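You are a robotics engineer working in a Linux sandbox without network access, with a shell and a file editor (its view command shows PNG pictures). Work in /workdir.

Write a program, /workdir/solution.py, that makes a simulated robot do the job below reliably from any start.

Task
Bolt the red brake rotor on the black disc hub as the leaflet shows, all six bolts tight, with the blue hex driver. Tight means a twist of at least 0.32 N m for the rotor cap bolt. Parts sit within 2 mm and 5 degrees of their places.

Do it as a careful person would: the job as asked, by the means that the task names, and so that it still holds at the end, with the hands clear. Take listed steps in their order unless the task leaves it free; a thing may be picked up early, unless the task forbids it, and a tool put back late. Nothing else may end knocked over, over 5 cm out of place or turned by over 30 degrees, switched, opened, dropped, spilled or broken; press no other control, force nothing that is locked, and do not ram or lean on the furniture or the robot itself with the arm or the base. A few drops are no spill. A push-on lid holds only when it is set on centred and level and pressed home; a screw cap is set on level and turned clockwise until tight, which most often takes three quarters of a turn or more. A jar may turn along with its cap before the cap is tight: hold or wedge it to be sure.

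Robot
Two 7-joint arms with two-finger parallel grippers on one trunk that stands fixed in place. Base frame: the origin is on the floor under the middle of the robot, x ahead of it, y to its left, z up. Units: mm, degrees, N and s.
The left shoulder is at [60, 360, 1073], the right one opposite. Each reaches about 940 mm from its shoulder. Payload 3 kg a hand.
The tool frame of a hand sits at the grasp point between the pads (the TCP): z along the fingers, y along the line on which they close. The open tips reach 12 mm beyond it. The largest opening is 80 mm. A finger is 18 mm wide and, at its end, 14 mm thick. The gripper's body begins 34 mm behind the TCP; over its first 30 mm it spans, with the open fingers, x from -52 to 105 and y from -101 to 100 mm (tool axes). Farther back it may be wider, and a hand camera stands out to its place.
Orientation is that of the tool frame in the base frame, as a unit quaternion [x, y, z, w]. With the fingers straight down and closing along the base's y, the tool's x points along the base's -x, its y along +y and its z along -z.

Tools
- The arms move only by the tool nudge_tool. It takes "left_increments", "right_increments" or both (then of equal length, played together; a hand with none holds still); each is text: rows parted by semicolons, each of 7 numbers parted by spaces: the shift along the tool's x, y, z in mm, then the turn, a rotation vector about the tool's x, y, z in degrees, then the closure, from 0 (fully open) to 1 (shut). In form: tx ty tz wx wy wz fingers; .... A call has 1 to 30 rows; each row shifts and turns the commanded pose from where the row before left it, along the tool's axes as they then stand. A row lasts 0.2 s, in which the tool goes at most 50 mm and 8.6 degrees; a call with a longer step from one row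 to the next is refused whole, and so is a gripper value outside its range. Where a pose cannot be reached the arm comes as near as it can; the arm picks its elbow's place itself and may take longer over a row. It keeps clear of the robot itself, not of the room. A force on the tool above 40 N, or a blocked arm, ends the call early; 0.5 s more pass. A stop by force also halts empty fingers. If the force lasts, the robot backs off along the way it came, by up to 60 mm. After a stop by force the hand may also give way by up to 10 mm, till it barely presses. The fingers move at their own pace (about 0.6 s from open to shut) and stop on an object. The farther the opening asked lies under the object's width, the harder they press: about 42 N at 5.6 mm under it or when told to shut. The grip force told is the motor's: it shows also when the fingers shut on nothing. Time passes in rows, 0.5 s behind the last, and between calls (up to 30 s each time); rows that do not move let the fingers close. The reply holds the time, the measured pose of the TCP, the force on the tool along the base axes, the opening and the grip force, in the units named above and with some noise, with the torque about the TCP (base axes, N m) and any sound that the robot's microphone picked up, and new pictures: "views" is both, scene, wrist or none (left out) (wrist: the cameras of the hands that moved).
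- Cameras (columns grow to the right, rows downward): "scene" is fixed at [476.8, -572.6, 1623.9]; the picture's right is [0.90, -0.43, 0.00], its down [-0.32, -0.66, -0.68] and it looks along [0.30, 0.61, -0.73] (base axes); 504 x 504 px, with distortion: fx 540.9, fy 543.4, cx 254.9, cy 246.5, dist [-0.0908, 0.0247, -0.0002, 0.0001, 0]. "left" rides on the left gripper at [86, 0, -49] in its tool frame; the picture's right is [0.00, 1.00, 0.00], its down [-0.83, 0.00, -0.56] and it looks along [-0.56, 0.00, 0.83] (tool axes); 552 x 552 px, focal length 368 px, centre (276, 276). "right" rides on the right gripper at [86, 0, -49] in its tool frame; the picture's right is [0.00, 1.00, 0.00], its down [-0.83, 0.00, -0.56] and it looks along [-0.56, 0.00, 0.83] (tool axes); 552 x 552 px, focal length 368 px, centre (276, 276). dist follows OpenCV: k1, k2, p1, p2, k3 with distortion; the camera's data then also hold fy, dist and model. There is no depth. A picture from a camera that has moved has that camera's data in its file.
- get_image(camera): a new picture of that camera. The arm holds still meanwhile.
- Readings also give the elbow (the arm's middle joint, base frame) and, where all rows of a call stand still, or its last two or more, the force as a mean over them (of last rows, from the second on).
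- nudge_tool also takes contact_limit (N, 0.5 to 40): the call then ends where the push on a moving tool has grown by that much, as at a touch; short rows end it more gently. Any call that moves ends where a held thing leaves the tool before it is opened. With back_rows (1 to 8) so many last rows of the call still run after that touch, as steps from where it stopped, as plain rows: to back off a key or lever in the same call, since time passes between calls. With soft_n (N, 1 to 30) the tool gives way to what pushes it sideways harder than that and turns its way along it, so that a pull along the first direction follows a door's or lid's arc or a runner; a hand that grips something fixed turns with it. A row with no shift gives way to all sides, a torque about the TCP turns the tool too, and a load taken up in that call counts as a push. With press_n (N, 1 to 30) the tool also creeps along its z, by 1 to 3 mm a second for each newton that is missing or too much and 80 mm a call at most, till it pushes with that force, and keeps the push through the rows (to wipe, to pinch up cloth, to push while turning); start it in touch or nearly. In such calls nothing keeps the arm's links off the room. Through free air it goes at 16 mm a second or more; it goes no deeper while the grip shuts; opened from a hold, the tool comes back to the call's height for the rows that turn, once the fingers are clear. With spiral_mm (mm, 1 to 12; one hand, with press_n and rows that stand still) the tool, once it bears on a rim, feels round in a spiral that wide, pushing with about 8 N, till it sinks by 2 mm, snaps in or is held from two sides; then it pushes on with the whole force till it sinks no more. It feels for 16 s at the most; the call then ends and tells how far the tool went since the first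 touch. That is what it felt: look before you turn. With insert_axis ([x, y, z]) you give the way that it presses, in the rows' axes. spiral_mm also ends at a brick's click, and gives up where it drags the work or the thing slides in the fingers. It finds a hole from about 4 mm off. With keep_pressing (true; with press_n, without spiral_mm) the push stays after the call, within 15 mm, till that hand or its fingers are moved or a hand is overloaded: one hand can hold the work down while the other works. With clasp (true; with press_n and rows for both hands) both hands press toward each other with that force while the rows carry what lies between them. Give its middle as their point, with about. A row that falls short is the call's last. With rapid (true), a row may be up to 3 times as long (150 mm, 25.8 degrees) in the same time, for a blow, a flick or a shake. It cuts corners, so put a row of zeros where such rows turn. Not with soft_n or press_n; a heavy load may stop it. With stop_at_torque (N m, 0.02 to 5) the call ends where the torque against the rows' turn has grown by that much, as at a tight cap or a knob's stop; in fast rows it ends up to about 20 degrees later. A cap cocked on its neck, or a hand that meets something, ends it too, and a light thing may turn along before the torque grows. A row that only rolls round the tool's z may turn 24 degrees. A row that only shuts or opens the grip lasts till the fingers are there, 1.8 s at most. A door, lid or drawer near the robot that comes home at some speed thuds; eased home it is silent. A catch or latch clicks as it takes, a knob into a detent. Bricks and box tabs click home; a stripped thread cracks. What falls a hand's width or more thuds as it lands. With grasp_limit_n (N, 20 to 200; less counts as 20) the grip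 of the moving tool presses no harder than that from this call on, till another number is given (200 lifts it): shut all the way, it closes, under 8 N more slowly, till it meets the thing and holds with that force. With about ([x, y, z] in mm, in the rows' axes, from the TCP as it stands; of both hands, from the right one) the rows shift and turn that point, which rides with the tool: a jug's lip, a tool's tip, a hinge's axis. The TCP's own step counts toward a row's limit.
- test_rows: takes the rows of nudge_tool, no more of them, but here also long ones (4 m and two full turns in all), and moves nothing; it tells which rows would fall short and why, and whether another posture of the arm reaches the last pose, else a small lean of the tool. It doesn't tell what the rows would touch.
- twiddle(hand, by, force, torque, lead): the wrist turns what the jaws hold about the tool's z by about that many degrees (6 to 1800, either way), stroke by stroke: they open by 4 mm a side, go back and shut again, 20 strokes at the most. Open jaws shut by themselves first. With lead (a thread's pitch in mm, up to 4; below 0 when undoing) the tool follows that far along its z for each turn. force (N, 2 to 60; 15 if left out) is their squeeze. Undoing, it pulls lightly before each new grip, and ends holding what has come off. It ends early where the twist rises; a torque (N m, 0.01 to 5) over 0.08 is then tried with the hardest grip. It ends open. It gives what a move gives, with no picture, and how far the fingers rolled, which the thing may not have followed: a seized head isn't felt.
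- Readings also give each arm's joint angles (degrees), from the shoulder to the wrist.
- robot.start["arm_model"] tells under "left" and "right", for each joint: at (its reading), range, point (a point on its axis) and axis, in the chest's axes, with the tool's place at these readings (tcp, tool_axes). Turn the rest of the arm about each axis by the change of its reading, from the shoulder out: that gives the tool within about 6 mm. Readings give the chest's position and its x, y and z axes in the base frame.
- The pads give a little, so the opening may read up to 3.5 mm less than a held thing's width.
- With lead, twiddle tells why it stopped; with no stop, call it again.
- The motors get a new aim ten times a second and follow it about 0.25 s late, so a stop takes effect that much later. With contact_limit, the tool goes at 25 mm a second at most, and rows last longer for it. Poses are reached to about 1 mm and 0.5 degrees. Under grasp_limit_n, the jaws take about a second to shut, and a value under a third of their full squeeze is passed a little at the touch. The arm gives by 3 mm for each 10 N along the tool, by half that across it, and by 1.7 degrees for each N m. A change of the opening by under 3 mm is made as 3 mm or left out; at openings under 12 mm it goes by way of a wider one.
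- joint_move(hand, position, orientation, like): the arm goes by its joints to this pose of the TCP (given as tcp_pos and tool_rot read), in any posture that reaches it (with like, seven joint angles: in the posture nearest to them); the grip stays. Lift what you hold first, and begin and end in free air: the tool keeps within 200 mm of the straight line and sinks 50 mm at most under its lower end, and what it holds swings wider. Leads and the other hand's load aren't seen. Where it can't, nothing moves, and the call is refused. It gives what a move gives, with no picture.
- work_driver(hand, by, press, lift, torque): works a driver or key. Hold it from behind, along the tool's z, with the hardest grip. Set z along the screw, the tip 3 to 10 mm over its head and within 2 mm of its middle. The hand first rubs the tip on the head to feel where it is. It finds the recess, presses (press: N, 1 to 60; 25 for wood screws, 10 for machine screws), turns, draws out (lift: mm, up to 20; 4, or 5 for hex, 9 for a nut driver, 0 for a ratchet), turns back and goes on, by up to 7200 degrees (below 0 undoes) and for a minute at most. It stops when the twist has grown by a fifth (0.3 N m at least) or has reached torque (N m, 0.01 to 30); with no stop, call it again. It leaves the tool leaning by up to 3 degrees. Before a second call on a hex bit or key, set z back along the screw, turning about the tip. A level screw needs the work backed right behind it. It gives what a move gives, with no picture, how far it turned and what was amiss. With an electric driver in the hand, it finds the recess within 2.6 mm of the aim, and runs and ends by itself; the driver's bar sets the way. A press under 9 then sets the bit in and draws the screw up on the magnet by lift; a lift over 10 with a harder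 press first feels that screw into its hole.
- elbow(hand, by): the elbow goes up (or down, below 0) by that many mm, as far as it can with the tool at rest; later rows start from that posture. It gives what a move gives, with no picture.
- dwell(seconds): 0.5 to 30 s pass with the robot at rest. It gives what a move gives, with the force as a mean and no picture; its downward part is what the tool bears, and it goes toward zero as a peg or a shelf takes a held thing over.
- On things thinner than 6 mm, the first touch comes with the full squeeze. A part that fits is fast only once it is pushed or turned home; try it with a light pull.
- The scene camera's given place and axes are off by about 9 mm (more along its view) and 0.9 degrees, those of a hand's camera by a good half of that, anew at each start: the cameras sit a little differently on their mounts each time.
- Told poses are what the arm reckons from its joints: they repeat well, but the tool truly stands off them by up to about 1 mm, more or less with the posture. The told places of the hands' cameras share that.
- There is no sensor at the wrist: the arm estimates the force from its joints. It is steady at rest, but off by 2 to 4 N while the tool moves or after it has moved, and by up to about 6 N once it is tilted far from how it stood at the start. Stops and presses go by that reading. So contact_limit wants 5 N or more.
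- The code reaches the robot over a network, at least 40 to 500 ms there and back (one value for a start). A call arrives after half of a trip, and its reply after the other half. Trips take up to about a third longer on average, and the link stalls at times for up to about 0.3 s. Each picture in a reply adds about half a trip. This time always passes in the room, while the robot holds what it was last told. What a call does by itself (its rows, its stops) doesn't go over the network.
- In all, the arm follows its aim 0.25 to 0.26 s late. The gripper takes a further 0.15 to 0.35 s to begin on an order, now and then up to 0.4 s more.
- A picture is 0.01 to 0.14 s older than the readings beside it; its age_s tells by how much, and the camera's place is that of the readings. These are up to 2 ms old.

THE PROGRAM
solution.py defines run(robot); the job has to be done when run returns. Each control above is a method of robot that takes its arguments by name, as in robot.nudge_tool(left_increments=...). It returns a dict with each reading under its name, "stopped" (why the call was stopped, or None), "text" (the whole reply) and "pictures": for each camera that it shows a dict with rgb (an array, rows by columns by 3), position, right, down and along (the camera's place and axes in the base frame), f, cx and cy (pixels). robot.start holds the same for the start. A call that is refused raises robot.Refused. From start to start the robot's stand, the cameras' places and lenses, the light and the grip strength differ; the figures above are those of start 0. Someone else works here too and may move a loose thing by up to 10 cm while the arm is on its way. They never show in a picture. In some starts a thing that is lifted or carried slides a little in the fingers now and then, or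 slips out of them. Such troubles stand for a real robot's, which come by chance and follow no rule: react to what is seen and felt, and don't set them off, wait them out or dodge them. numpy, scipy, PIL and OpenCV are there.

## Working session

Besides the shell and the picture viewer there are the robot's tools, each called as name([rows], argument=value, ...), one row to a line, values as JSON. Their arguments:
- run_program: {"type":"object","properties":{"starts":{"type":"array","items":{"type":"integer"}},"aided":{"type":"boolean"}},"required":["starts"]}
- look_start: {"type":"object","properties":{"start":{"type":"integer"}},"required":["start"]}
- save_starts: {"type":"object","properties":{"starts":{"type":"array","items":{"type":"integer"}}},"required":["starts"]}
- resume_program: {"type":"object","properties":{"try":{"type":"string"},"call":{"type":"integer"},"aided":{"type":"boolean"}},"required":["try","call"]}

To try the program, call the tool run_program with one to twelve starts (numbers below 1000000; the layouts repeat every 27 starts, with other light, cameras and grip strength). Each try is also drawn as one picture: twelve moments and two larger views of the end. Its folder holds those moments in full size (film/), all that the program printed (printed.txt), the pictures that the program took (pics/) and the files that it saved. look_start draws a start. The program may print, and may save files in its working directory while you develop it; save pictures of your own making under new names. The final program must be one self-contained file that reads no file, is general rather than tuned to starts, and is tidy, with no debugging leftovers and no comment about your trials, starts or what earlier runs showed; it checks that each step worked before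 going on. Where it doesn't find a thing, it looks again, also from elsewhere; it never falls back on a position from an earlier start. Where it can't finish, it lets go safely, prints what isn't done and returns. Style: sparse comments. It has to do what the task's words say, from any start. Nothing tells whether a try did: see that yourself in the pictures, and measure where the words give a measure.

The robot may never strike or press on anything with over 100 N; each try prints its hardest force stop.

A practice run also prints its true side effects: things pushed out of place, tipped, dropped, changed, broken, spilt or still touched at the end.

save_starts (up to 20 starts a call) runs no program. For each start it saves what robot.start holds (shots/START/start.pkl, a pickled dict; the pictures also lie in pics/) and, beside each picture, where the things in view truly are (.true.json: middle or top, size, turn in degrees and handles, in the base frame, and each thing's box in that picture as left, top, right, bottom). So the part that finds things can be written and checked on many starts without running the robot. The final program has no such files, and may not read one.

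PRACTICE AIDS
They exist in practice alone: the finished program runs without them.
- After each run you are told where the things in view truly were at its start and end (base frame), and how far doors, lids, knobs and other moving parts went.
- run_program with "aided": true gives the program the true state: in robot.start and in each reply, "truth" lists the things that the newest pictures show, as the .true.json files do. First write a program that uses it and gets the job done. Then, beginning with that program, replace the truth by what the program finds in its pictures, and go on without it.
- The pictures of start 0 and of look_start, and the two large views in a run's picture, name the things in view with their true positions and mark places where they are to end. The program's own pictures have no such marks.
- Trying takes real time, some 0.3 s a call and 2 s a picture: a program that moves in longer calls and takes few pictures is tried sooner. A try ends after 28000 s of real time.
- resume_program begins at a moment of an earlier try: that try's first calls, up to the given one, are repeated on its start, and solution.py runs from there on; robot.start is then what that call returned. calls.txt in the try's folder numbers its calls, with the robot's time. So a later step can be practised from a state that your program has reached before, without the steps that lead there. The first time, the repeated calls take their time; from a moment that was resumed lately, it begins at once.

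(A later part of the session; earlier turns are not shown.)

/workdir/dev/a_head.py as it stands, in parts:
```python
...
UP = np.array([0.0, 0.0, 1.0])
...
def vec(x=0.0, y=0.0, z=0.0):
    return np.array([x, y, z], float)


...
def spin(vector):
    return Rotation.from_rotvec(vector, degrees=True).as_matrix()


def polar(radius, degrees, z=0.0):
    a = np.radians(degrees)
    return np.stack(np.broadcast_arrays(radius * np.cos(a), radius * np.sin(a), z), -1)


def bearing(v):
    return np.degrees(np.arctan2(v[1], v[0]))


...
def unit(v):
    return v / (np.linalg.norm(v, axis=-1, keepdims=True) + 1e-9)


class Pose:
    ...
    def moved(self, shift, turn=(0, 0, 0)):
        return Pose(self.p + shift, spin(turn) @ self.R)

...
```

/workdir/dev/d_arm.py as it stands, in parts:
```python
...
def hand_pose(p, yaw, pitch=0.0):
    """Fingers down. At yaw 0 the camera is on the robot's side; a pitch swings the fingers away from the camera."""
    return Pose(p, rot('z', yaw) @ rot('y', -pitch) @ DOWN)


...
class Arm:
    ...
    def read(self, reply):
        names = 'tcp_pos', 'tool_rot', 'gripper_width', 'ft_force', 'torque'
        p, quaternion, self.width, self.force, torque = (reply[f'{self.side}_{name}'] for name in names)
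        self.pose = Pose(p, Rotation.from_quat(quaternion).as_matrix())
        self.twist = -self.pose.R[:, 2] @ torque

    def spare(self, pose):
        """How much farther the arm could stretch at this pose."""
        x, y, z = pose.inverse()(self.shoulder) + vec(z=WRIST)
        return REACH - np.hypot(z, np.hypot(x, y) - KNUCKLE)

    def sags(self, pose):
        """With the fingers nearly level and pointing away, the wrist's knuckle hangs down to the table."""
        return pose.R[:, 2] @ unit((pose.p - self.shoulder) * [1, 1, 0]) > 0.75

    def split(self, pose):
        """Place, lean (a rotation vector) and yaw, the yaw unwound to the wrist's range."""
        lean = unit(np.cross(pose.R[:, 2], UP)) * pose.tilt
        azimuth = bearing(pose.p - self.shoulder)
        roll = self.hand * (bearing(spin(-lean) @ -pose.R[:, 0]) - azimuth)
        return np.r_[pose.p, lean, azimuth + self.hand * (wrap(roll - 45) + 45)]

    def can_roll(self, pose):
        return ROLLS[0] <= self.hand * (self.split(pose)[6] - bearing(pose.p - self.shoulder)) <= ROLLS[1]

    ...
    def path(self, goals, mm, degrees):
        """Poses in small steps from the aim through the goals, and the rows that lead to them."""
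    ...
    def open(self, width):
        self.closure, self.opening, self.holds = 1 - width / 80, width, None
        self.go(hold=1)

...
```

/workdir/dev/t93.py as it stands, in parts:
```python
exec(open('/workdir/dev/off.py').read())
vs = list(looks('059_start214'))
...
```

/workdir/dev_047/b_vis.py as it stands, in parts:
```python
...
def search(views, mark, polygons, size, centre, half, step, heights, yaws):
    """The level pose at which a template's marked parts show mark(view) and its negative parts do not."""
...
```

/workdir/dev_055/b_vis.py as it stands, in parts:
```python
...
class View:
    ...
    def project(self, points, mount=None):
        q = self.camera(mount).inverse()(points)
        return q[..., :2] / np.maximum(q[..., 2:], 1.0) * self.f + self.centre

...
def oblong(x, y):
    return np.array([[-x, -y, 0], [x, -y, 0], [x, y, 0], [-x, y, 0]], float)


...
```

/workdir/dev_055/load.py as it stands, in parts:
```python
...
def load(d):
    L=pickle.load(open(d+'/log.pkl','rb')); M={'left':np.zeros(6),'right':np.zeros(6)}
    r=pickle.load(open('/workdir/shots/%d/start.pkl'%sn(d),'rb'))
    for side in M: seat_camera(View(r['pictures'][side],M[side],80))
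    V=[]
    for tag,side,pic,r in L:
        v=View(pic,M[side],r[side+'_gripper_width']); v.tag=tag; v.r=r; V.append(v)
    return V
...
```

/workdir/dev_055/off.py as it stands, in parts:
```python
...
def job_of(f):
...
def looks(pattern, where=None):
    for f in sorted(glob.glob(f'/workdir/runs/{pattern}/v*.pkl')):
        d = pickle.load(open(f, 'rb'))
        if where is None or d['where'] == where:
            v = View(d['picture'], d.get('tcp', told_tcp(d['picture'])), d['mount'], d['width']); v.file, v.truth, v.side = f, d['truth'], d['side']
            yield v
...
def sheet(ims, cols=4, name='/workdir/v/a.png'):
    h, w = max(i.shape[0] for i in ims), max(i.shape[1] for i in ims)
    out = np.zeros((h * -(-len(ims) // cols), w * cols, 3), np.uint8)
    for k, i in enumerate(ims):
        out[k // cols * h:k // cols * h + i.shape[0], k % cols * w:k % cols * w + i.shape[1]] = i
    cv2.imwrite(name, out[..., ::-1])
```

View /workdir/v/a.png

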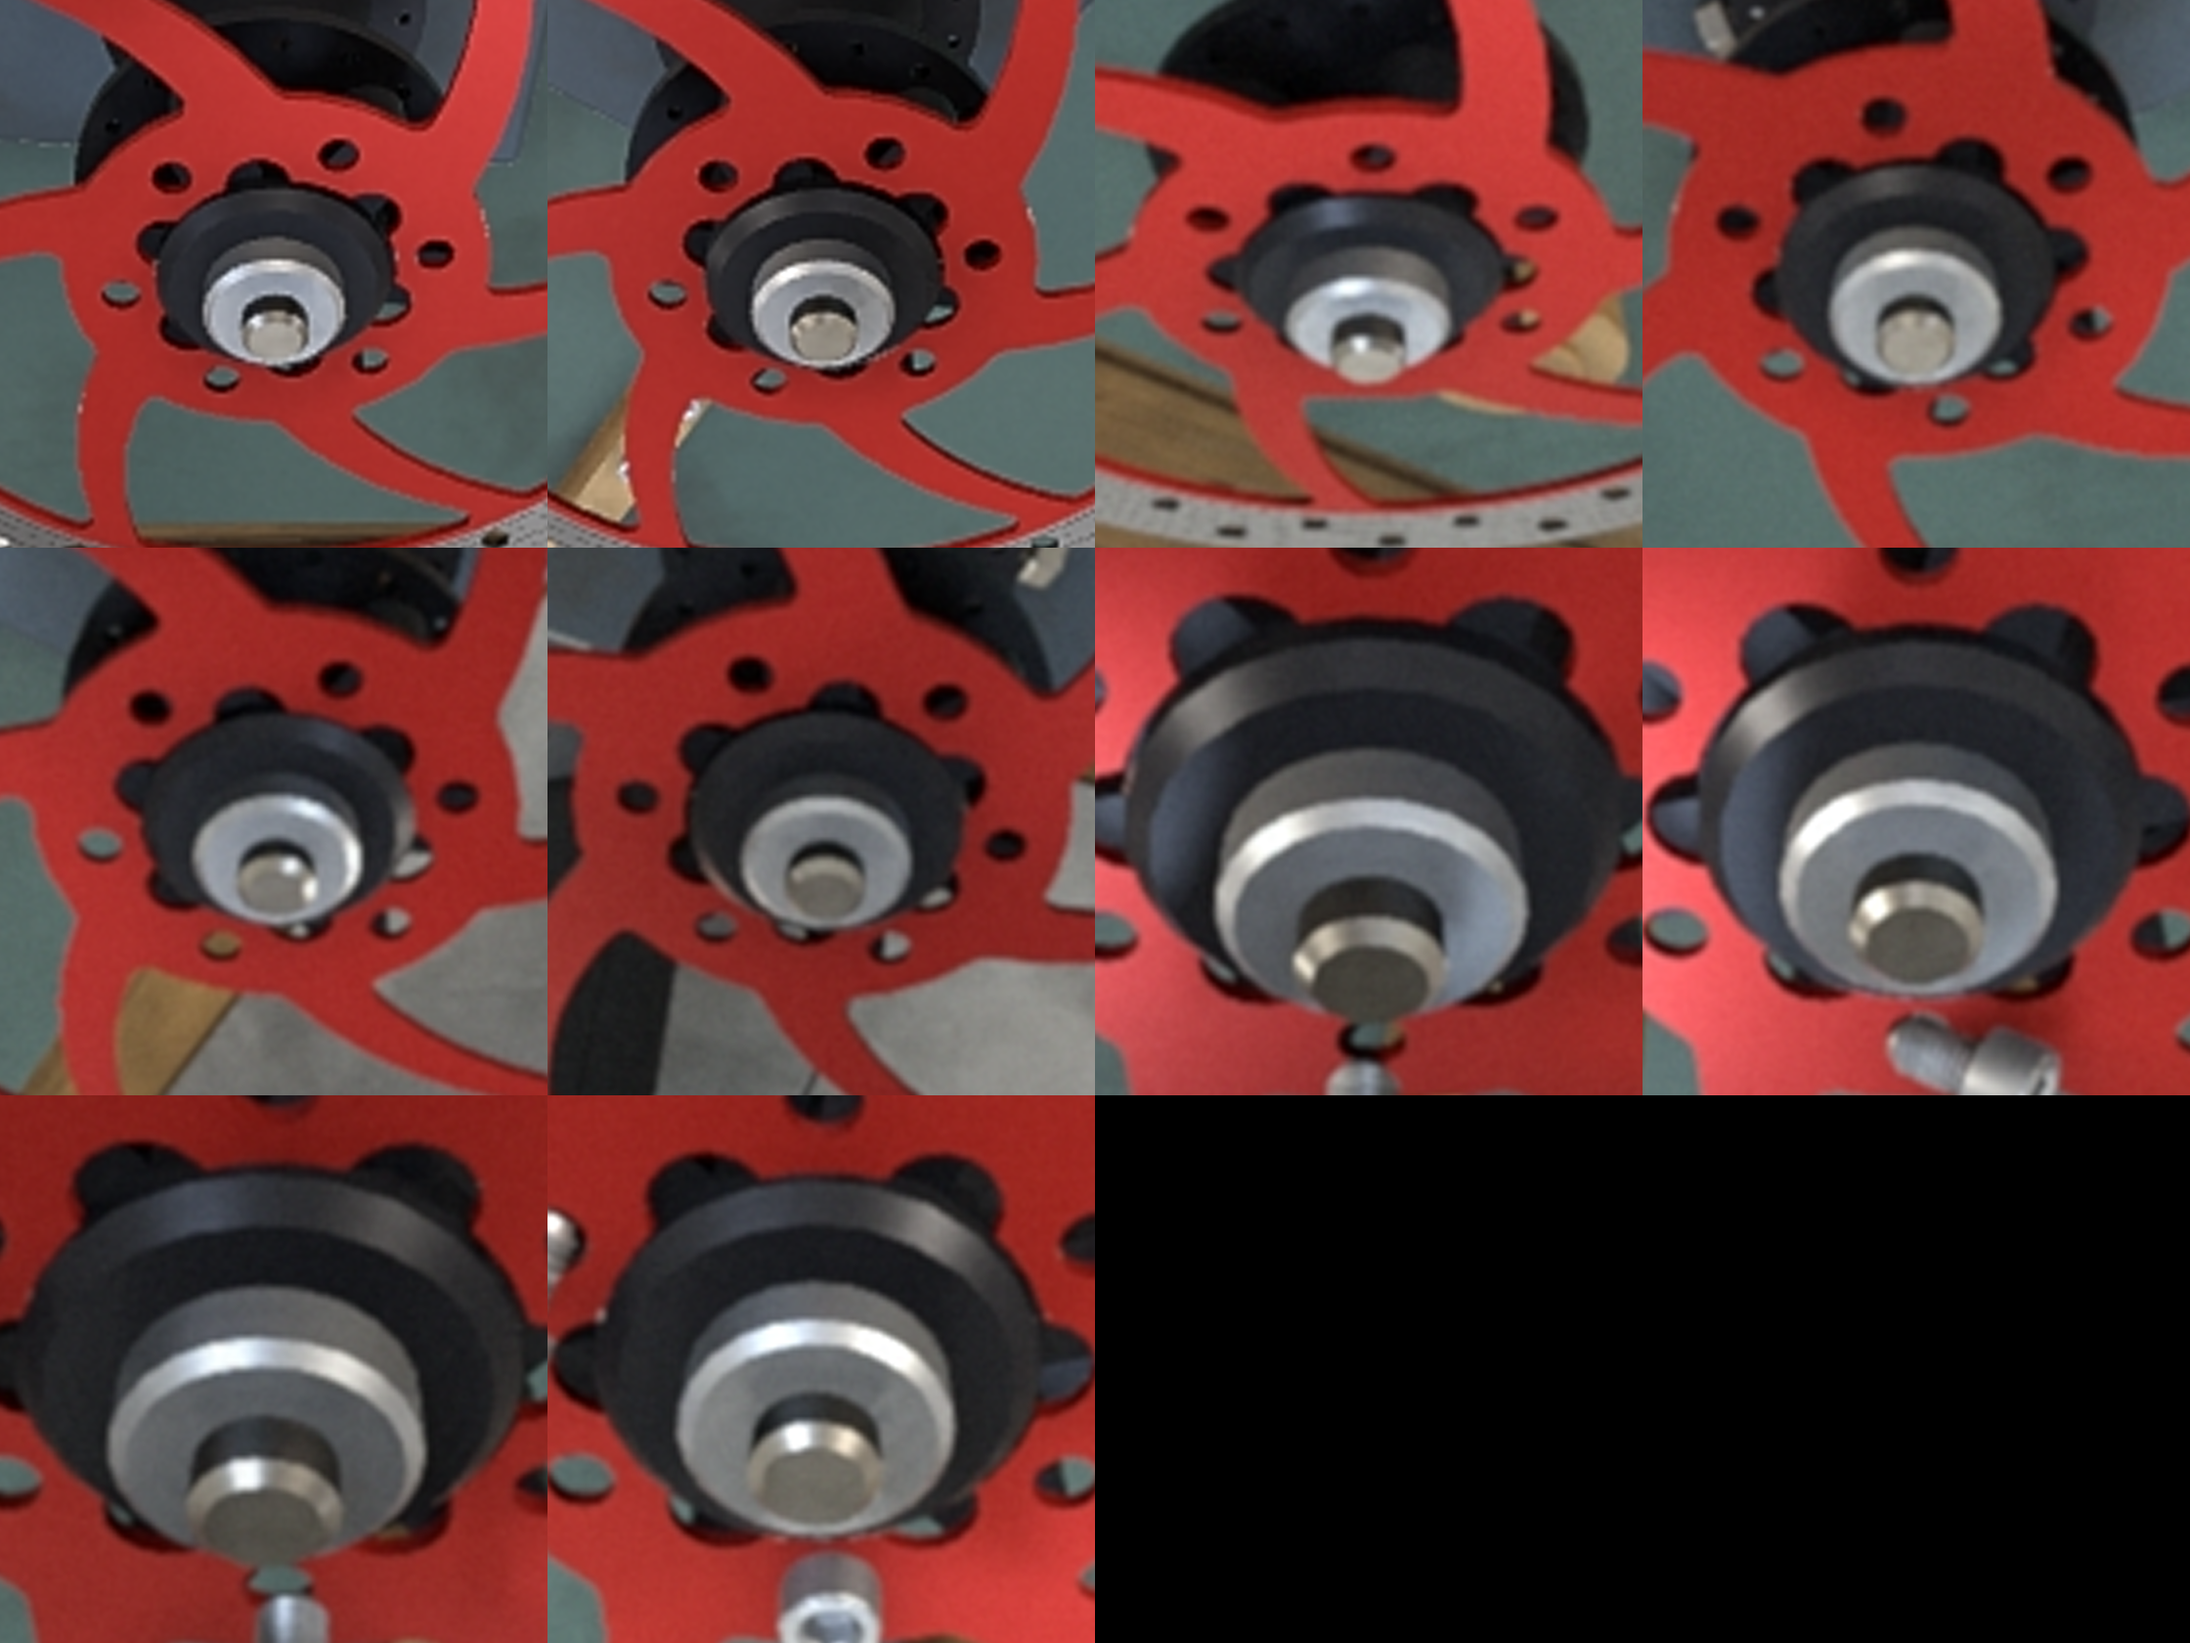

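```bash
cd /workdir; python3 - <<'E'
import glob,re
import numpy as np
for f in sorted(glob.glob('runs/05[0-9]_*/trace.txt')):
    L=open(f).read().split('\n')
    for i,l in enumerate(L):
        if l[12:].startswith('mounted'):
            P=[list(map(float,m)) for m in re.findall(r'<(\S+) (\S+) (\S+) y(\S+) t(\S+)>',l)]
            sc=re.findall(r'> (\d\.\d\d)',l)
            r,c,h=map(np.array,P)
            st=[x for x in L[:i] if x[12:].startswith('set ')][-1]
            k=L.index(st)
            e=re.search(r'e \[(.*?)\] f \[(.*?)\]',L[k-1])
            dy=(r[3]-h[3]+30)%60-30
            sh=np.hypot(*(c-h)[:2])
            if abs(dy)>1 or sh>0.5 or float(sc[0])<0.75: print(f[5:17],'dyaw %.1f shift %.2f'%(dy,sh),sc,'hub',h[:2],st[12:22],e.group(1),'|',e.group(2))
E
grep -c mounted runs/05[0-9]_*/trace.txt | awk -F: '{s+=$2} END {print s}'
```

```text
052_start188 dyaw 0.0 shift 0.33 ['0.74', '0.89'] hub [662.8   53.28] set -2.20  0. 0. 0. | -1.10 0.40 -0.20
052_start192 dyaw 1.7 shift 1.05 ['0.42', '0.94'] hub [735.2  -29.78] set -2.03  -0.02 -0.27  1.36 | -1.10 1.10 5.00
052_start192 dyaw -0.1 shift 0.87 ['0.79', '0.91'] hub [735.2  -29.78] set -1.84  -0.02 -0.08  1.87 | -1.40 -0.40 3.40
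052_start195 dyaw -0.0 shift 0.51 ['0.89', '0.89'] hub [656.76  98.63] set -2.04  0.3  0.11 1.59 | -2.00 0.10 4.10
053_start188 dyaw 0.3 shift 0.13 ['0.73', '0.80'] hub [660.37  52.25] set -0.63   0.2  -0.79  2.71 | -1.20 0.50 3.00
054_start167 dyaw -0.1 shift 0.52 ['0.87', '0.77'] hub [650.5   47.17] set -0.20  0. 0. 0. | -1.50 1.00 -0.30
054_start169 dyaw 0.3 shift 0.06 ['0.73', '0.94'] hub [685.22  20.7 ] set -1.09  -0.15 -0.66  2.56 | -0.10 -2.30 3.40
054_start171 dyaw -0.0 shift 0.11 ['0.74', '0.94'] hub [735.18 -29.92] set -0.10  0. 0. 0. | -1.20 -0.10 -0.30
055_start174 dyaw 0.3 shift 0.28 ['0.74', '0.91'] hub [684.75  19.39] set -0.45  -0.02 -0.44  2.97 | -2.80 0.40 5.20
055_start180 dyaw 2.5 shift 0.01 ['0.84', '0.91'] hub [698.1   34.44] set -0.92   0.06 -0.25  2.49 | -0.10 -0.30 4.50
056_start208 dyaw -1.0 shift 0.20 ['0.75', '0.91'] hub [735.52 -30.21] set -3.61   0.26 -0.32  0.26 | 0.10 -2.80 -1.10
059_start214 dyaw -0.1 shift 1.52 ['0.49', '0.91'] hub [702.67  -4.42] set -0.70   0.34 -0.3   2.87 | -0.30 0.20 4.90
059_start223 dyaw -0.0 shift 0.26 ['0.74', '0.91'] hub [684.35  19.73] set -0.46  0. 0. 0. | 1.90 -2.40 0.90
84
```

```bash
cd /workdir; cat > dev/t94.py <<'E'
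exec(open('/workdir/dev/off.py').read())
vs = list(looks('059_start214'))
ims = []
for n in (15, 17, 18, 21, 22, 23, 26, 27):
    v = vs[n]; v.mount = vs[23 if v.side == 'left' else 36].mount
    c = vec(702, -3, 829) if n > 15 else vec(835, -30, 829)
    axis = np.arange(-90, 90, 0.4)
    grid = np.dstack([*np.meshgrid(axis, -axis), np.zeros((len(axis),) * 2)]) + c
    uv = v.project(grid).astype(np.float32)
    im = cv2.remap(v.rgb, uv[..., 0], uv[..., 1], cv2.INTER_LINEAR).astype(np.uint8)
    o = oblong(57, 62)[:, :2] * [1, -1] / 0.4 + 225
    cv2.polylines(im, [o.astype(np.int32)], True, (255, 255, 0), 1)
    cv2.putText(im, str(n), (5, 25), 0, 0.8, (255, 255, 0), 2)
    ims.append(im)
sheet(ims, 4)
E
python3 dev/t94.py
```

```text
(no output)
```

View /workdir/v/a.png

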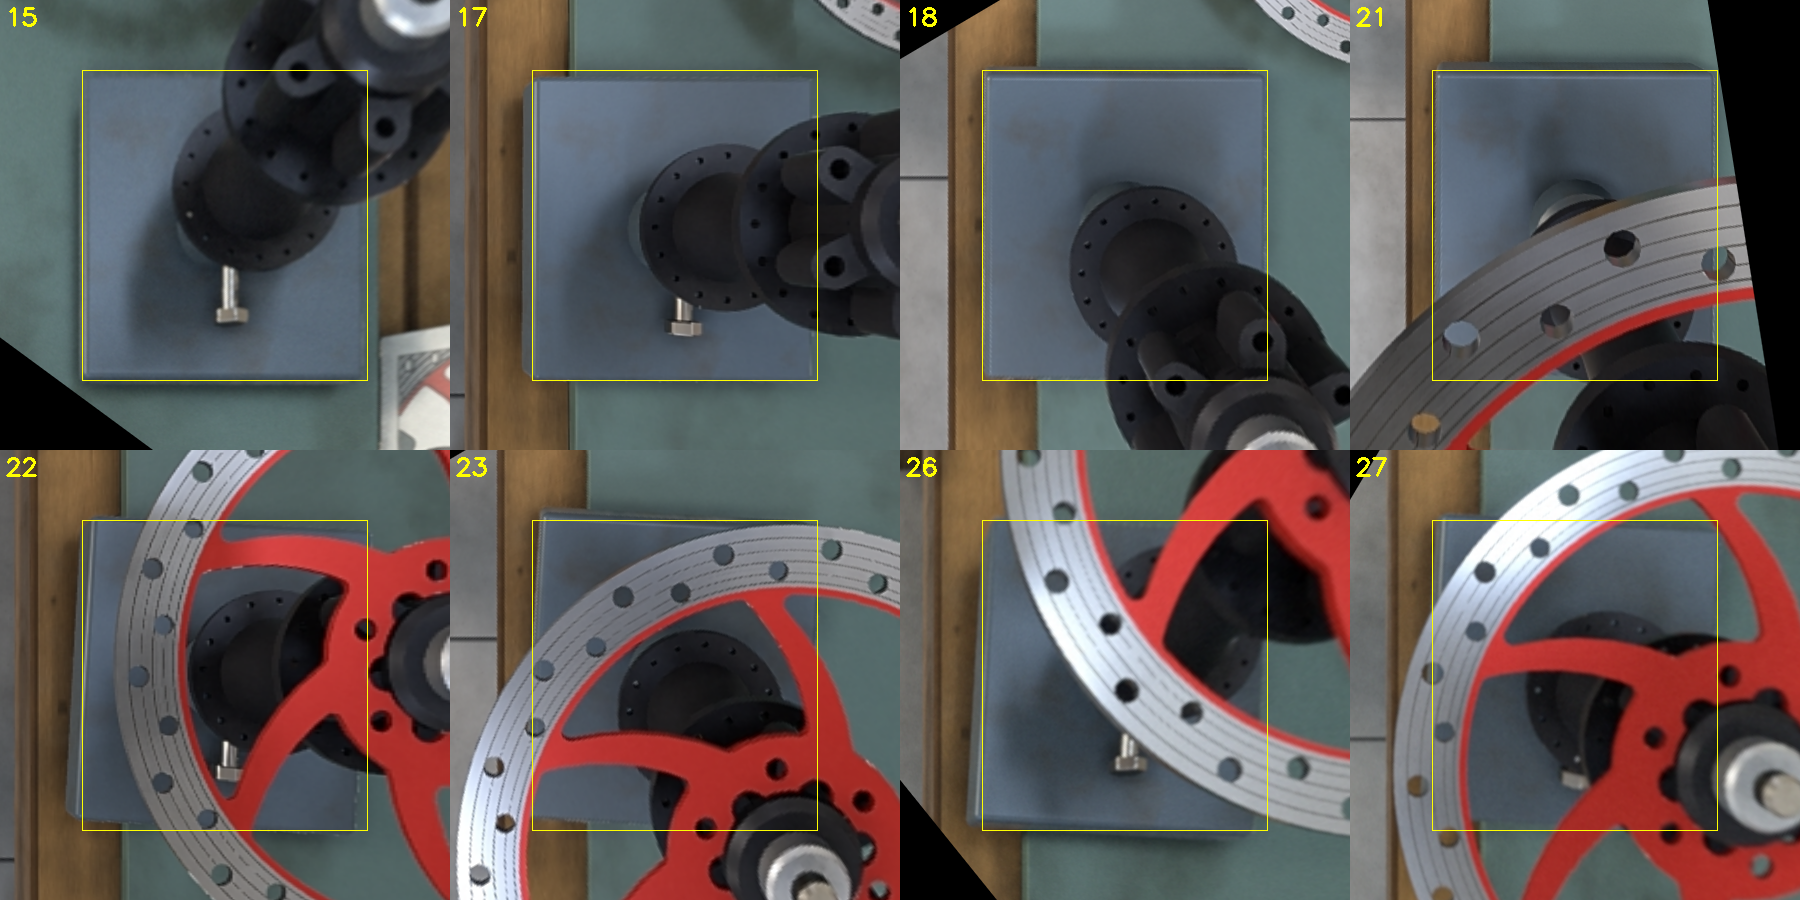

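```bash
cd /workdir; cat > dev/ik.py <<'E'
_s = pickle.load(open('/workdir/shots/0/start.pkl', 'rb'))
_m = _s['arm_model']['right']; _chest = np.array(_s['chest position'])
_at, _rng, _pt, _ax = (np.array(_m[k], float) for k in ('at', 'range', 'point', 'axis'))
_T0 = Pose(_m['tcp'], Rotation.from_matrix(np.array(_m['tool_axes']).T).as_matrix())
def fk(q):
    T, pts = Pose(_chest), []
    for a, p, d in zip(unit(_ax), _pt, q - _at):
        pts.append(T(p)); R = spin(a * d)
        T = T @ Pose(p - R @ p, R)
    return T @ _T0, np.array(pts)
def ik(goal, q0, w=0.02):
    mid, half = _rng.mean(1), np.ptp(_rng, axis=1) / 2
    def cost(q):
        T, _ = fk(q)
        return np.r_[T.p - goal.p, 3 * Rotation.from_matrix(T.R @ goal.R.T).as_rotvec(degrees=True), w * (q - q0), 0.5 * ((q - mid) / half) ** 8]
    r = least_squares(cost, np.clip(q0, _rng[:, 0] + .1, _rng[:, 1] - .1), bounds=_rng.T, max_nfev=30)
    return r.x, np.abs(r.fun[:6]).max()
def follow(poses, q):
    worst, margin = 0, 99
    for p in poses:
        q, e = ik(p, q); worst = max(worst, e); margin = min(margin, np.minimum(q - _rng[:, 0], _rng[:, 1] - q).min())
    return q, worst, margin
E
cat > dev/t95.py <<'E'
exec(open('/workdir/dev/off.py').read()); exec(open('/workdir/dev/ik.py').read())
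job = job_of('runs/059_start215/state_0932_recover_driver.pkl')
arm = job.right
for block in ((700, -170), (750, -220), (800, -120), (850, -220)):
  print('block', block)
  for heading in range(-90, 151, 20):
    for side in (1, -1):
        z = polar(1, heading); y = UP * side; x = np.cross(y, z)
        goal = Pose([*block, 945], np.array([x, y, z]).T)
        if arm.spare(goal) < 0: continue
        arm.aim = hand_pose(vec(650, -250, 1050), 0)
        arm.aim = hand_pose(vec(650, -250, 1050), arm.split(goal)[6])
        q, _ = ik(arm.aim, _at + [0, 30, 0, -10, 0, 20, 0], 0.005)
        poses, _ = arm.path([goal.moved(UP * 150), goal], 60, 15)
        q, worst, margin = follow(poses, q)
        pts = fk(q)[1]
        print('  ', heading, side, 'spare %.0f' % arm.spare(goal), 'roll %.0f' % (arm.split(goal)[6] - bearing(goal.p - arm.shoulder)), arm.can_roll(goal), arm.sags(goal), 'err %.1f margin %.0f' % (worst, margin), q.round(0), 'elbow', pts[3].round(0), 'wrist', pts[5].round(0))
E
python3 dev/t95.py
```

```text
block (700, -170)
   -90 1 spare 19 roll 163 True False err 0.0 margin 31 [  24.   68.   22.   54.  -88.  128. -142.] elbow [ 342. -201. 1118.] wrist [631.  37. 999.]
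   -90 -1 spare 19 roll -17 True False err 0.0 margin 33 [ 39.  66.  -9.  55. -64. 116.  35.] elbow [ 317. -166. 1125.] wrist [628.  37. 996.]
   -70 1 spare 95 roll 183 True False err 103.6 margin 0 [ 97.  99. -82. 119.  65.  23. 119.] elbow [ 103.  -42. 1012.] wrist [ 487. -113.  974.]
   -70 -1 spare 95 roll 3 True False err 0.0 margin 50 [ 37.  49.  -2.  85. -78. 100.  45.] elbow [ 297. -186. 1216.] wrist [ 571.    3. 1007.]
   -50 1 spare 168 roll 203 False False err 68.9 margin 0 [ 96.  99. -75. 119.  74.   4. 119.] elbow [ 106.  -44. 1003.] wrist [ 481. -131.  925.]
   -50 -1 spare 168 roll 23 True False err 0.0 margin 60 [ 31.  39.   4. 104. -96.  88.  52.] elbow [ 282. -221. 1268.] wrist [ 526.  -46. 1015.]
   -30 1 spare 225 roll 223 False False err 0.0 margin 8 [  84.   56.  -63.  115.  -89.   38. -111.] elbow [ 162.  -87. 1220.] wrist [ 505.  -94. 1027.]
   -30 -1 spare 225 roll 43 True False err 0.0 margin 46 [  22.   31.    8.  117. -118.   78.   60.] elbow [ 271. -260. 1301.] wrist [ 498. -105. 1021.]
   -10 1 spare 253 roll -117 False True err 12.4 margin 0 [ 84.  85. -61. 115.  64. -33. 119.] elbow [ 164.  -51. 1060.] wrist [ 490. -158.  868.]
   -10 -1 spare 253 roll 63 True True err 0.0 margin 21 [  14.   26.   11.  125. -143.   69.   69.] elbow [ 263. -294. 1320.] wrist [ 491. -165. 1027.]
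   10 1 spare 249 roll -97 True True err 64.8 margin 0 [ 84.  85. -62. 115.  59. -33. 119.] elbow [ 165.  -51. 1061.] wrist [ 493. -156.  873.]
   10 -1 spare 249 roll 83 True True err 47.2 margin 0 [ 90.  99. -75. 126.  23. -33. -10.] elbow [ 141.  -52. 1003.] wrist [ 488. -224.  937.]
   30 1 spare 252 roll -77 True True err 0.1 margin 4 [  9.  24.   3. 127. 160.  62. -81.] elbow [ 262. -323. 1327.] wrist [ 514. -262. 1032.]
   30 -1 spare 252 roll 103 True True err 29.4 margin 0 [  81.   57.  -71.  128.  164.   69. -209.] elbow [ 183.  -98. 1224.] wrist [ 500. -228. 1033.]
   50 1 spare 247 roll -57 True True err 0.0 margin 33 [ -0.  28.   7. 122. 131.  66. -69.] elbow [ 279. -352. 1315.] wrist [ 543. -309. 1027.]
   50 -1 spare 247 roll 123 True True err 8.5 margin 0 [  73.   65.  -70.  127.  164.   95. -209.] elbow [ 220.  -97. 1182.] wrist [ 514. -284. 1000.]
   70 1 spare 208 roll -37 True False err 0.0 margin 58 [ -9.  34.  11. 112. 104.  74. -59.] elbow [ 303. -381. 1290.] wrist [ 587. -349. 1020.]
   70 -1 spare 208 roll 143 True False err 0.0 margin 0 [ -63.   93.   80.  118.   18.   16. -206.] elbow [ 273. -605. 1040.] wrist [ 555. -338.  984.]
   90 1 spare 144 roll -17 True False err 0.0 margin 56 [-14.  43.  16.  98.  81.  84. -49.] elbow [ 331. -407. 1249.] wrist [ 643. -377. 1012.]
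   90 -1 spare 144 roll 163 True False err 0.0 margin 10 [ -58.   88.   76.  103.   13.   46. -199.] elbow [ 297. -585. 1066.] wrist [ 617. -377.  974.]
   110 1 spare 69 roll 3 True False err 0.0 margin 43 [-16.  56.  20.  77.  62.  98. -40.] elbow [ 361. -416. 1186.] wrist [ 707. -388. 1001.]
   110 -1 spare 69 roll 183 True False err 66.2 margin 0 [ 15.  52. -24.  85.  90. 114. 119.] elbow [ 355. -317. 1206.] wrist [ 687. -387. 1006.]
block (750, -220)
   -90 1 spare 4 roll 169 True False err 0.0 margin 26 [  22.   73.   18.   45.  -92.  122. -149.] elbow [ 352. -214. 1088.] wrist [675. -13. 990.]
   -90 -1 spare 4 roll -11 True False err 0.0 margin 27 [ 35.  72. -13.  46. -64. 112.  29.] elbow [ 337. -189. 1092.] wrist [673. -13. 988.]
   -70 1 spare 81 roll 189 True False err 99.0 margin 0 [ 87.  99. -81. 112.  66.  19. 119.] elbow [ 158.  -55. 1011.] wrist [ 536. -154.  965.]
   -70 -1 spare 81 roll 9 True False err 0.0 margin 47 [ 34.  52.  -7.  80. -80.  94.  42.] elbow [ 315. -201. 1201.] wrist [ 618.  -48. 1004.]
   -50 1 spare 150 roll 209 False False err 61.7 margin 0 [ 85.  99. -76. 112.  73.   2. 119.] elbow [ 164.  -58. 1003.] wrist [ 532. -168.  919.]
   -50 -1 spare 150 roll 29 True False err 0.0 margin 58 [ 28.  41.  -2.  99. -99.  81.  51.] elbow [ 298. -234. 1257.] wrist [ 575.  -97. 1014.]
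   -30 1 spare 200 roll -131 False False err 18.8 margin 0 [ 82.  99. -72. 109.  75. -12. 119.] elbow [179. -65. 998.] wrist [ 537. -179.  883.]
   -30 -1 spare 200 roll 49 True False err 0.0 margin 41 [  21.   34.    3.  112. -123.   71.   60.] elbow [ 287. -271. 1290.] wrist [ 549. -154. 1022.]
   -10 1 spare 218 roll -111 True True err 19.4 margin 0 [ 74.  86. -62. 108.  60. -33. 119.] elbow [ 219.  -75. 1056.] wrist [ 542. -198.  869.]
   -10 -1 spare 218 roll 69 True True err 0.1 margin 15 [  12.   30.    5.  118. -149.   62.   72.] elbow [ 281. -304. 1307.] wrist [ 541. -211. 1029.]
   10 1 spare 210 roll -91 True True err 71.1 margin 0 [ 73.  83. -61. 108.  52. -33. 119.] elbow [ 224.  -78. 1073.] wrist [ 546. -197.  882.]
   10 -1 spare 210 roll 89 True True err 55.5 margin 0 [ 78.  99. -77. 118.  21. -33. -10.] elbow [ 201.  -73. 1005.] wrist [ 539. -261.  938.]
   30 1 spare 218 roll -71 True True err 0.0 margin 12 [  2.  29.   4. 118. 152.  59. -77.] elbow [ 286. -346. 1308.] wrist [ 561. -306. 1031.]
   30 -1 spare 218 roll 109 True True err 22.8 margin 0 [  69.   59.  -67.  120.  164.   72. -209.] elbow [ 235. -119. 1207.] wrist [ 545. -273. 1022.]
   50 1 spare 205 roll -51 True True err 0.0 margin 41 [ -8.  33.   9. 112. 123.  65. -65.] elbow [ 301. -379. 1292.] wrist [ 588. -354. 1025.]
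   50 -1 spare 205 roll 129 True True err 4.1 margin 0 [  62.   68.  -68.  118.  164.   97. -209.] elbow [ 271. -127. 1163.] wrist [ 559. -330.  991.]
   70 1 spare 159 roll -31 True False err 0.0 margin 58 [-15.  41.  14. 101.  97.  74. -53.] elbow [ 323. -410. 1260.] wrist [ 630. -397. 1016.]
   70 -1 spare 159 roll 149 True False err 0.0 margin 0 [ -61.   88.   78.  107.   23.   27. -207.] elbow [ 284. -598. 1066.] wrist [ 606. -388.  985.]
   90 1 spare 92 roll -11 True False err 0.0 margin 47 [-19.  52.  18.  84.  75.  86. -43.] elbow [ 349. -432. 1207.] wrist [ 685. -427. 1005.]
   90 -1 spare 92 roll 169 True False err 0.0 margin 11 [ -54.   87.   75.   89.   14.   57. -198.] elbow [ 312. -567. 1068.] wrist [ 666. -427.  972.]
   110 1 spare 15 roll 9 True False err 0.0 margin 30 [-17.  69.  22.  54.  58. 105. -31.] elbow [ 377. -427. 1114.] wrist [ 750. -440.  990.]
   110 -1 spare 15 roll 189 True False err 78.4 margin 0 [  8.  58. -23.  74.  90. 114. 119.] elbow [ 369. -348. 1178.] wrist [ 712. -434. 1006.]
block (800, -120)
   -50 1 spare 59 roll 202 False False err 82.1 margin 0 [ 82.  99. -81.  98.  68.  10. 119.] elbow [ 184.  -64. 1010.] wrist [ 569. -101.  945.]
   -50 -1 spare 59 roll 22 True False err 0.0 margin 42 [ 37.  57.  -8.  73. -89.  81.  40.] elbow [ 312. -181. 1179.] wrist [ 615.   -5. 1001.]
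   -30 1 spare 115 roll 222 False False err 0.0 margin 8 [  68.   63.  -55.   90.  -79.   39. -126.] elbow [ 238. -106. 1174.] wrist [ 595.  -61. 1016.]
   -30 -1 spare 115 roll 42 True False err 0.0 margin 52 [  32.   46.   -4.   90. -112.   67.   51.] elbow [ 304. -214. 1233.] wrist [ 593.  -64. 1014.]
   -10 1 spare 144 roll -118 False True err 0.0 margin 0 [ 70.  92. -64.  84.  79. -27.  99.] elbow [ 239.  -91. 1027.] wrist [594. -98. 858.]
   -10 -1 spare 144 roll 62 True True err 0.0 margin 26 [  24.   40.   -0.   99. -138.   57.   64.] elbow [ 304. -250. 1261.] wrist [ 589. -122. 1024.]
   10 1 spare 140 roll -98 True True err 37.9 margin 0 [ 67.  87. -61.  90.  50. -33. 119.] elbow [ 252.  -97. 1051.] wrist [ 598. -144.  872.]
   10 -1 spare 140 roll 82 True True err 0.7 margin 0 [  46.   43.  -29.  100. -162.   46.   97.] elbow [ 276. -197. 1256.] wrist [ 594. -145. 1032.]
   30 1 spare 143 roll -78 True True err 0.1 margin 4 [ 11.  38.   5. 101. 160.  50. -80.] elbow [ 315. -303. 1270.] wrist [ 613. -211. 1032.]
   30 -1 spare 143 roll 102 True True err 12.8 margin 0 [ -36.   99.   78.  100.  -26.  -33. -162.] elbow [ 358. -477. 1006.] wrist [ 585. -168.  922.]
   50 1 spare 141 roll -58 True True err 0.0 margin 38 [ -6.  43.  20.  96. 126.  52. -67.] elbow [ 335. -360. 1250.] wrist [ 641. -256. 1026.]
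   50 -1 spare 141 roll 122 True True err 7.9 margin 0 [ -44.   99.   88.  101.   20.   -6. -209.] elbow [ 342. -516. 1020.] wrist [ 616. -235. 1004.]
   70 1 spare 106 roll -38 True False err 0.0 margin 49 [-12.  50.  24.  87.  96.  61. -51.] elbow [ 353. -386. 1216.] wrist [ 677. -295. 1013.]
   70 -1 spare 106 roll 142 True False err 0.0 margin 0 [ -43.   90.   79.   92.   26.   24. -208.] elbow [ 346. -518. 1058.] wrist [ 656. -288.  986.]
   90 1 spare 45 roll -18 True False err 0.0 margin 37 [-13.  62.  26.  68.  72.  76. -36.] elbow [ 375. -393. 1154.] wrist [ 728. -327.  996.]
   90 -1 spare 45 roll 162 True False err 0.0 margin 10 [ -36.   89.   75.   72.   15.   55. -197.] elbow [ 364. -479. 1055.] wrist [ 716. -327.  971.]
block (850, -220)
   -50 1 spare 61 roll 210 False False err 69.6 margin 0 [ 70.  99. -80.  92.  68.   5. 119.] elbow [ 244.  -98. 1009.] wrist [ 621. -179.  933.]
   -50 -1 spare 61 roll 30 True False err 0.0 margin 42 [ 31.  57. -12.  73. -93.  71.  41.] elbow [ 334. -217. 1179.] wrist [ 666. -104. 1003.]
   -30 1 spare 107 roll -130 False True err 29.1 margin 0 [ 66.  99. -76.  89.  69. -10. 119.] elbow [ 260. -111. 1003.] wrist [ 628. -193.  896.]
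   -30 -1 spare 107 roll 50 True True err 0.0 margin 47 [  26.   47.   -9.   88. -117.   58.   55.] elbow [ 325. -247. 1227.] wrist [ 646. -160. 1017.]
   -10 1 spare 121 roll -110 True True err 1.1 margin 0 [ 56.  88. -61.  85.  51. -33. 119.] elbow [ 299. -139. 1045.] wrist [ 639. -225.  868.]
   -10 -1 spare 121 roll 70 True True err 0.0 margin 16 [  17.   43.   -3.   94. -148.   50.   70.] elbow [ 325. -286. 1249.] wrist [ 641. -213. 1028.]
   10 1 spare 112 roll -90 True True err 49.4 margin 0 [ 52.  84. -58.  83.  41. -33. 119.] elbow [ 312. -152. 1061.] wrist [ 652. -229.  880.]
   10 -1 spare 112 roll 90 True True err 42.1 margin 0 [ 58.  99. -80.  91.  20. -33. -15.] elbow [ 293. -140. 1009.] wrist [ 649. -287.  932.]
   30 1 spare 121 roll -70 True True err 0.0 margin 19 [ -6.  44.  15.  93. 145.  47. -75.] elbow [ 337. -368. 1245.] wrist [ 660. -304. 1030.]
   30 -1 spare 121 roll 110 True True err 16.4 margin 0 [  53.   64.  -60.   97.  164.   64. -209.] elbow [ 299. -162. 1174.] wrist [ 641. -268. 1012.]
   50 1 spare 107 roll -50 True True err 0.0 margin 49 [-15.  50.  22.  87. 111.  52. -58.] elbow [ 348. -406. 1220.] wrist [ 681. -348. 1019.]
   50 -1 spare 107 roll 130 True True err 0.0 margin 0 [ -49.   99.   87.   93.   19.    6. -208.] elbow [ 328. -539. 1019.] wrist [ 657. -329.  986.]
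   70 1 spare 61 roll -30 True False err 0.0 margin 40 [-18.  59.  24.  73.  84.  66. -41.] elbow [ 364. -424. 1173.] wrist [ 717. -392. 1003.]
   70 -1 spare 61 roll 150 True False err 0.0 margin 0 [ -41.   81.   68.   77.   37.   43. -209.] elbow [ 349. -511. 1094.] wrist [ 707. -388.  988.]
```

```bash
cd /workdir; cat > dev/t96.py <<'E'
exec(open('/workdir/dev/off.py').read()); exec(open('/workdir/dev/ik.py').read())
job = job_of('runs/059_start215/state_0932_recover_driver.pkl')
arm = job.right
for p in (vec(600, -270, 835), vec(640, -270, 1000), vec(700, -170, 835), vec(800, -200, 835)):
  print(p)
  az = bearing(p - arm.shoulder)
  for tilt in (0, 20, 30, 40, 50, 63):
    out = []
    for d in (0, 20, 40, 60, 90, 135, 180):
        goal = Pose(p, spin(polar(-tilt, az + d + 90)) @ hand_pose(p, az + 40).R)
        if arm.spare(goal) < 0: out.append(' ' * 16); continue
        arm.aim = hand_pose(p + UP * 150, az + 40)
        q, _ = ik(arm.aim, _at + [0, 30, 0, -10, 0, 20, 0], 0.005)
        poses, _ = arm.path([goal.moved(UP * 150), goal], 60, 15)
        q, worst, margin = follow(poses, q)
        out.append('%4.0f %4.0f %4.0f%s ' % (q[4], q[5], q[6], '!' if worst > 1 else ' '))
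    print(tilt, '|'.join(out))
E
python3 dev/t96.py
```

```text
[ 600. -270.  835.]
0   -4   30  -37  |  -4   30  -37  |  -4   30  -37  |  -4   30  -37  |  -4   30  -37  |  -4   30  -37  |  -4   30  -37  
20   -6   -1  -35  |  25    2  -65  |  39   12  -78  |  38   22  -77  |  28   36  -68  |  12   52  -52  |  -4   59  -38  
30   -2  -18  -38  | 101    2 -136  |  77   14 -113  |  60   26  -98  |  40   43  -79  |  16   64  -55  |  -3   73  -38  
40    0  -33  -40! | 130   14 -164  | 100   23 -136  |  75   34 -113  |  47   51  -87  |  19   76  -57  |  -3   87  -38  
50   -0  -33  -40! | 142   26 -180  | 111   34 -149  |  84   43 -124  |  53   60  -92  |  21   87  -58  |  -3  102  -38  
63   -0  -33  -40! | 148   44 -189  | 118   50 -159  |  91   57 -133  |  58   72  -97  |  24  102  -57  |  -3  122  -38  
[ 640. -270. 1000.]
0   -1   54  -39  |  -1   54  -39  |  -1   54  -39  |  -1   54  -39  |  -1   54  -39  |  -1   54  -39  |  -1   54  -39  
20   -1   24  -39  |  14   27  -52  |  23   34  -59  |  25   43  -61  |  23   58  -58  |  12   75  -48  |  -2   82  -39  
30   -1    9  -39  |  35   16  -70  |  43   29  -77  |  41   43  -75  |  33   62  -66  |  16   85  -50  |  -2   96  -38  
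40    1   -7  -41  |  72   10 -103  |  65   28  -97  |  56   45  -87  |  42   68  -72  |  20   96  -50  |  -2  110  -38  
50    0  -24  -40  | 108   13 -139  |  85   32 -115  |  69   50  -99  |  50   74  -77  |  24  106  -50  |   0  126  -40! 
63    0  -33  -40! | 133   26 -166  | 103   42 -133  |  82   60 -111  |  58   84  -82  |  29  119  -46  |                
[ 700. -170.  835.]
0  -12   43  -33  | -12   43  -33  | -12   43  -33  | -12   43  -33  | -12   43  -33  | -12   43  -33  | -12   43  -33  
20  -16   11  -28  |  -2   13  -43  |   7   19  -52  |  11   29  -55  |  10   45  -53  |   1   66  -44  | -10   75  -35  
30  -16   -5  -26  |   7   -1  -54  |  22   10  -70  |  25   26  -71  |  19   48  -61  |   5   78  -45  |  -9   93  -36  
40  -11  -20  -27  |   8  -14  -63  |  38    3  -91  |  40   25  -86  |  26   53  -68  |   8   92  -46  |                
50   -0  -33  -40! |   1  -26  -68  |  52   -2 -116  |  52   28 -101  |  32   59  -73  |                |                
63    0  -33  -40! |  -0  -33  -92! |  59   -7 -141  |  64   36 -115  |  38   68  -78  |                |                
[ 800. -200.  835.]
0  -11   56  -35  | -11   56  -35  | -11   56  -35  | -11   56  -35  | -11   56  -35  | -11   56  -35  | -11   56  -35  
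20  -15   23  -31  |  -5   24  -41  |   2   30  -47  |   5   40  -50  |   5   58  -48  |                |                
30  -25    7  -21  |  -1   10  -47  |  10   20  -58  |  14   35  -60  |  11   61  -54  |                |                
40  -27   -9  -14  |   1   -4  -55  |  17   12  -71  |  23   32  -72  |  17   65  -59  |                |                
50 -132    9   69  |  -3  -15  -60  |  21    5  -85  |  32   31  -83  |  23   70  -62  |                |                
63 -163   25   79  | -16  -27  -64  |  17   -0  -98  |  41   34  -96  |  28   79  -65  |                |                
```

```bash
cd /workdir; ls; ls dev; cp -r dev dev_059; wc -l dev/[a-e]_*.py; cat build.sh
```

```text
build.sh
dev
dev_018
dev_024
dev_031
dev_032
dev_033
dev_041
dev_047
dev_050
dev_053
dev_055
pics
resume.sh
runs
shots
solution.py
start0
v
a_head.py
b_vis.py
base.py
c_parts.py
cal1.npy
calL.pkl
calR.pkl
d_arm.py
dep.sh
drop.py
drop1.py
e1.py
e10.py
e2.py
e3.py
e4.py
e5.py
e6.py
e7.py
e8.py
e9.py
e_job.py
ed.py
h_bolt1.py
h_driver1.py
h_driver2.py
h_rotor0.py
h_rotor1.py
ik.py
load.py
log.py
m1.py
m2.py
m3.py
m4.py
mont.py
multi.py
off.py
rec.sh
rect.npy
show.py
stop3.py
str.sh
t1.py
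t10.py
t11.py
t12.py
t13.py
t14.py
t15.py
t16.py
t2.py
t20.py
t21.py
t22.py
t23.py
t24.py
t25.py
t26.py
t27.py
t28.py
t3.py
t30.py
t31.py
t32.py
t33.py
t34.py
t35.py
t36.py
t4.py
t40.py
t41.py
t42.py
t43.py
t44.py
t45.py
t46.py
t47.py
t48.py
t49.py
t5.py
t50.py
t51.py
t52.py
t53.py
t54.py
t55.py
t56.py
t57.py
t58.py
t6.py
t60.py
t61.py
t62.py
t63.py
t64.py
t65.py
t66.py
t67.py
t68.py
t69.py
t7.py
t70.py
t71.py
t72.py
t73.py
t74.py
t75.py
t76.py
t77.py
t78.py
t79.py
t8.py
t80.py
t81.py
t82.py
t83.py
t84.py
t9.py
t90.py
t91.py
t92.py
t93.py
t94.py
t95.py
t96.py
z_debug.py
   79 dev/a_head.py
  297 dev/b_vis.py
  146 dev/c_parts.py
  213 dev/d_arm.py
  885 dev/e_job.py
 1620 total
#!/bin/bash
# build.sh [final | extra files]
cd /workdir
if [ "$1" = final ]; then cat dev/{a_head,b_vis,c_parts,d_arm,e_job}.py | grep -v '#D$' > solution.py
else cat dev/{a_head,b_vis,c_parts,d_arm,e_job,z_debug}.py "$@" > solution.py; fi
python3 -c "import ast;ast.parse(open('solution.py').read())" && wc -l solution.py
```

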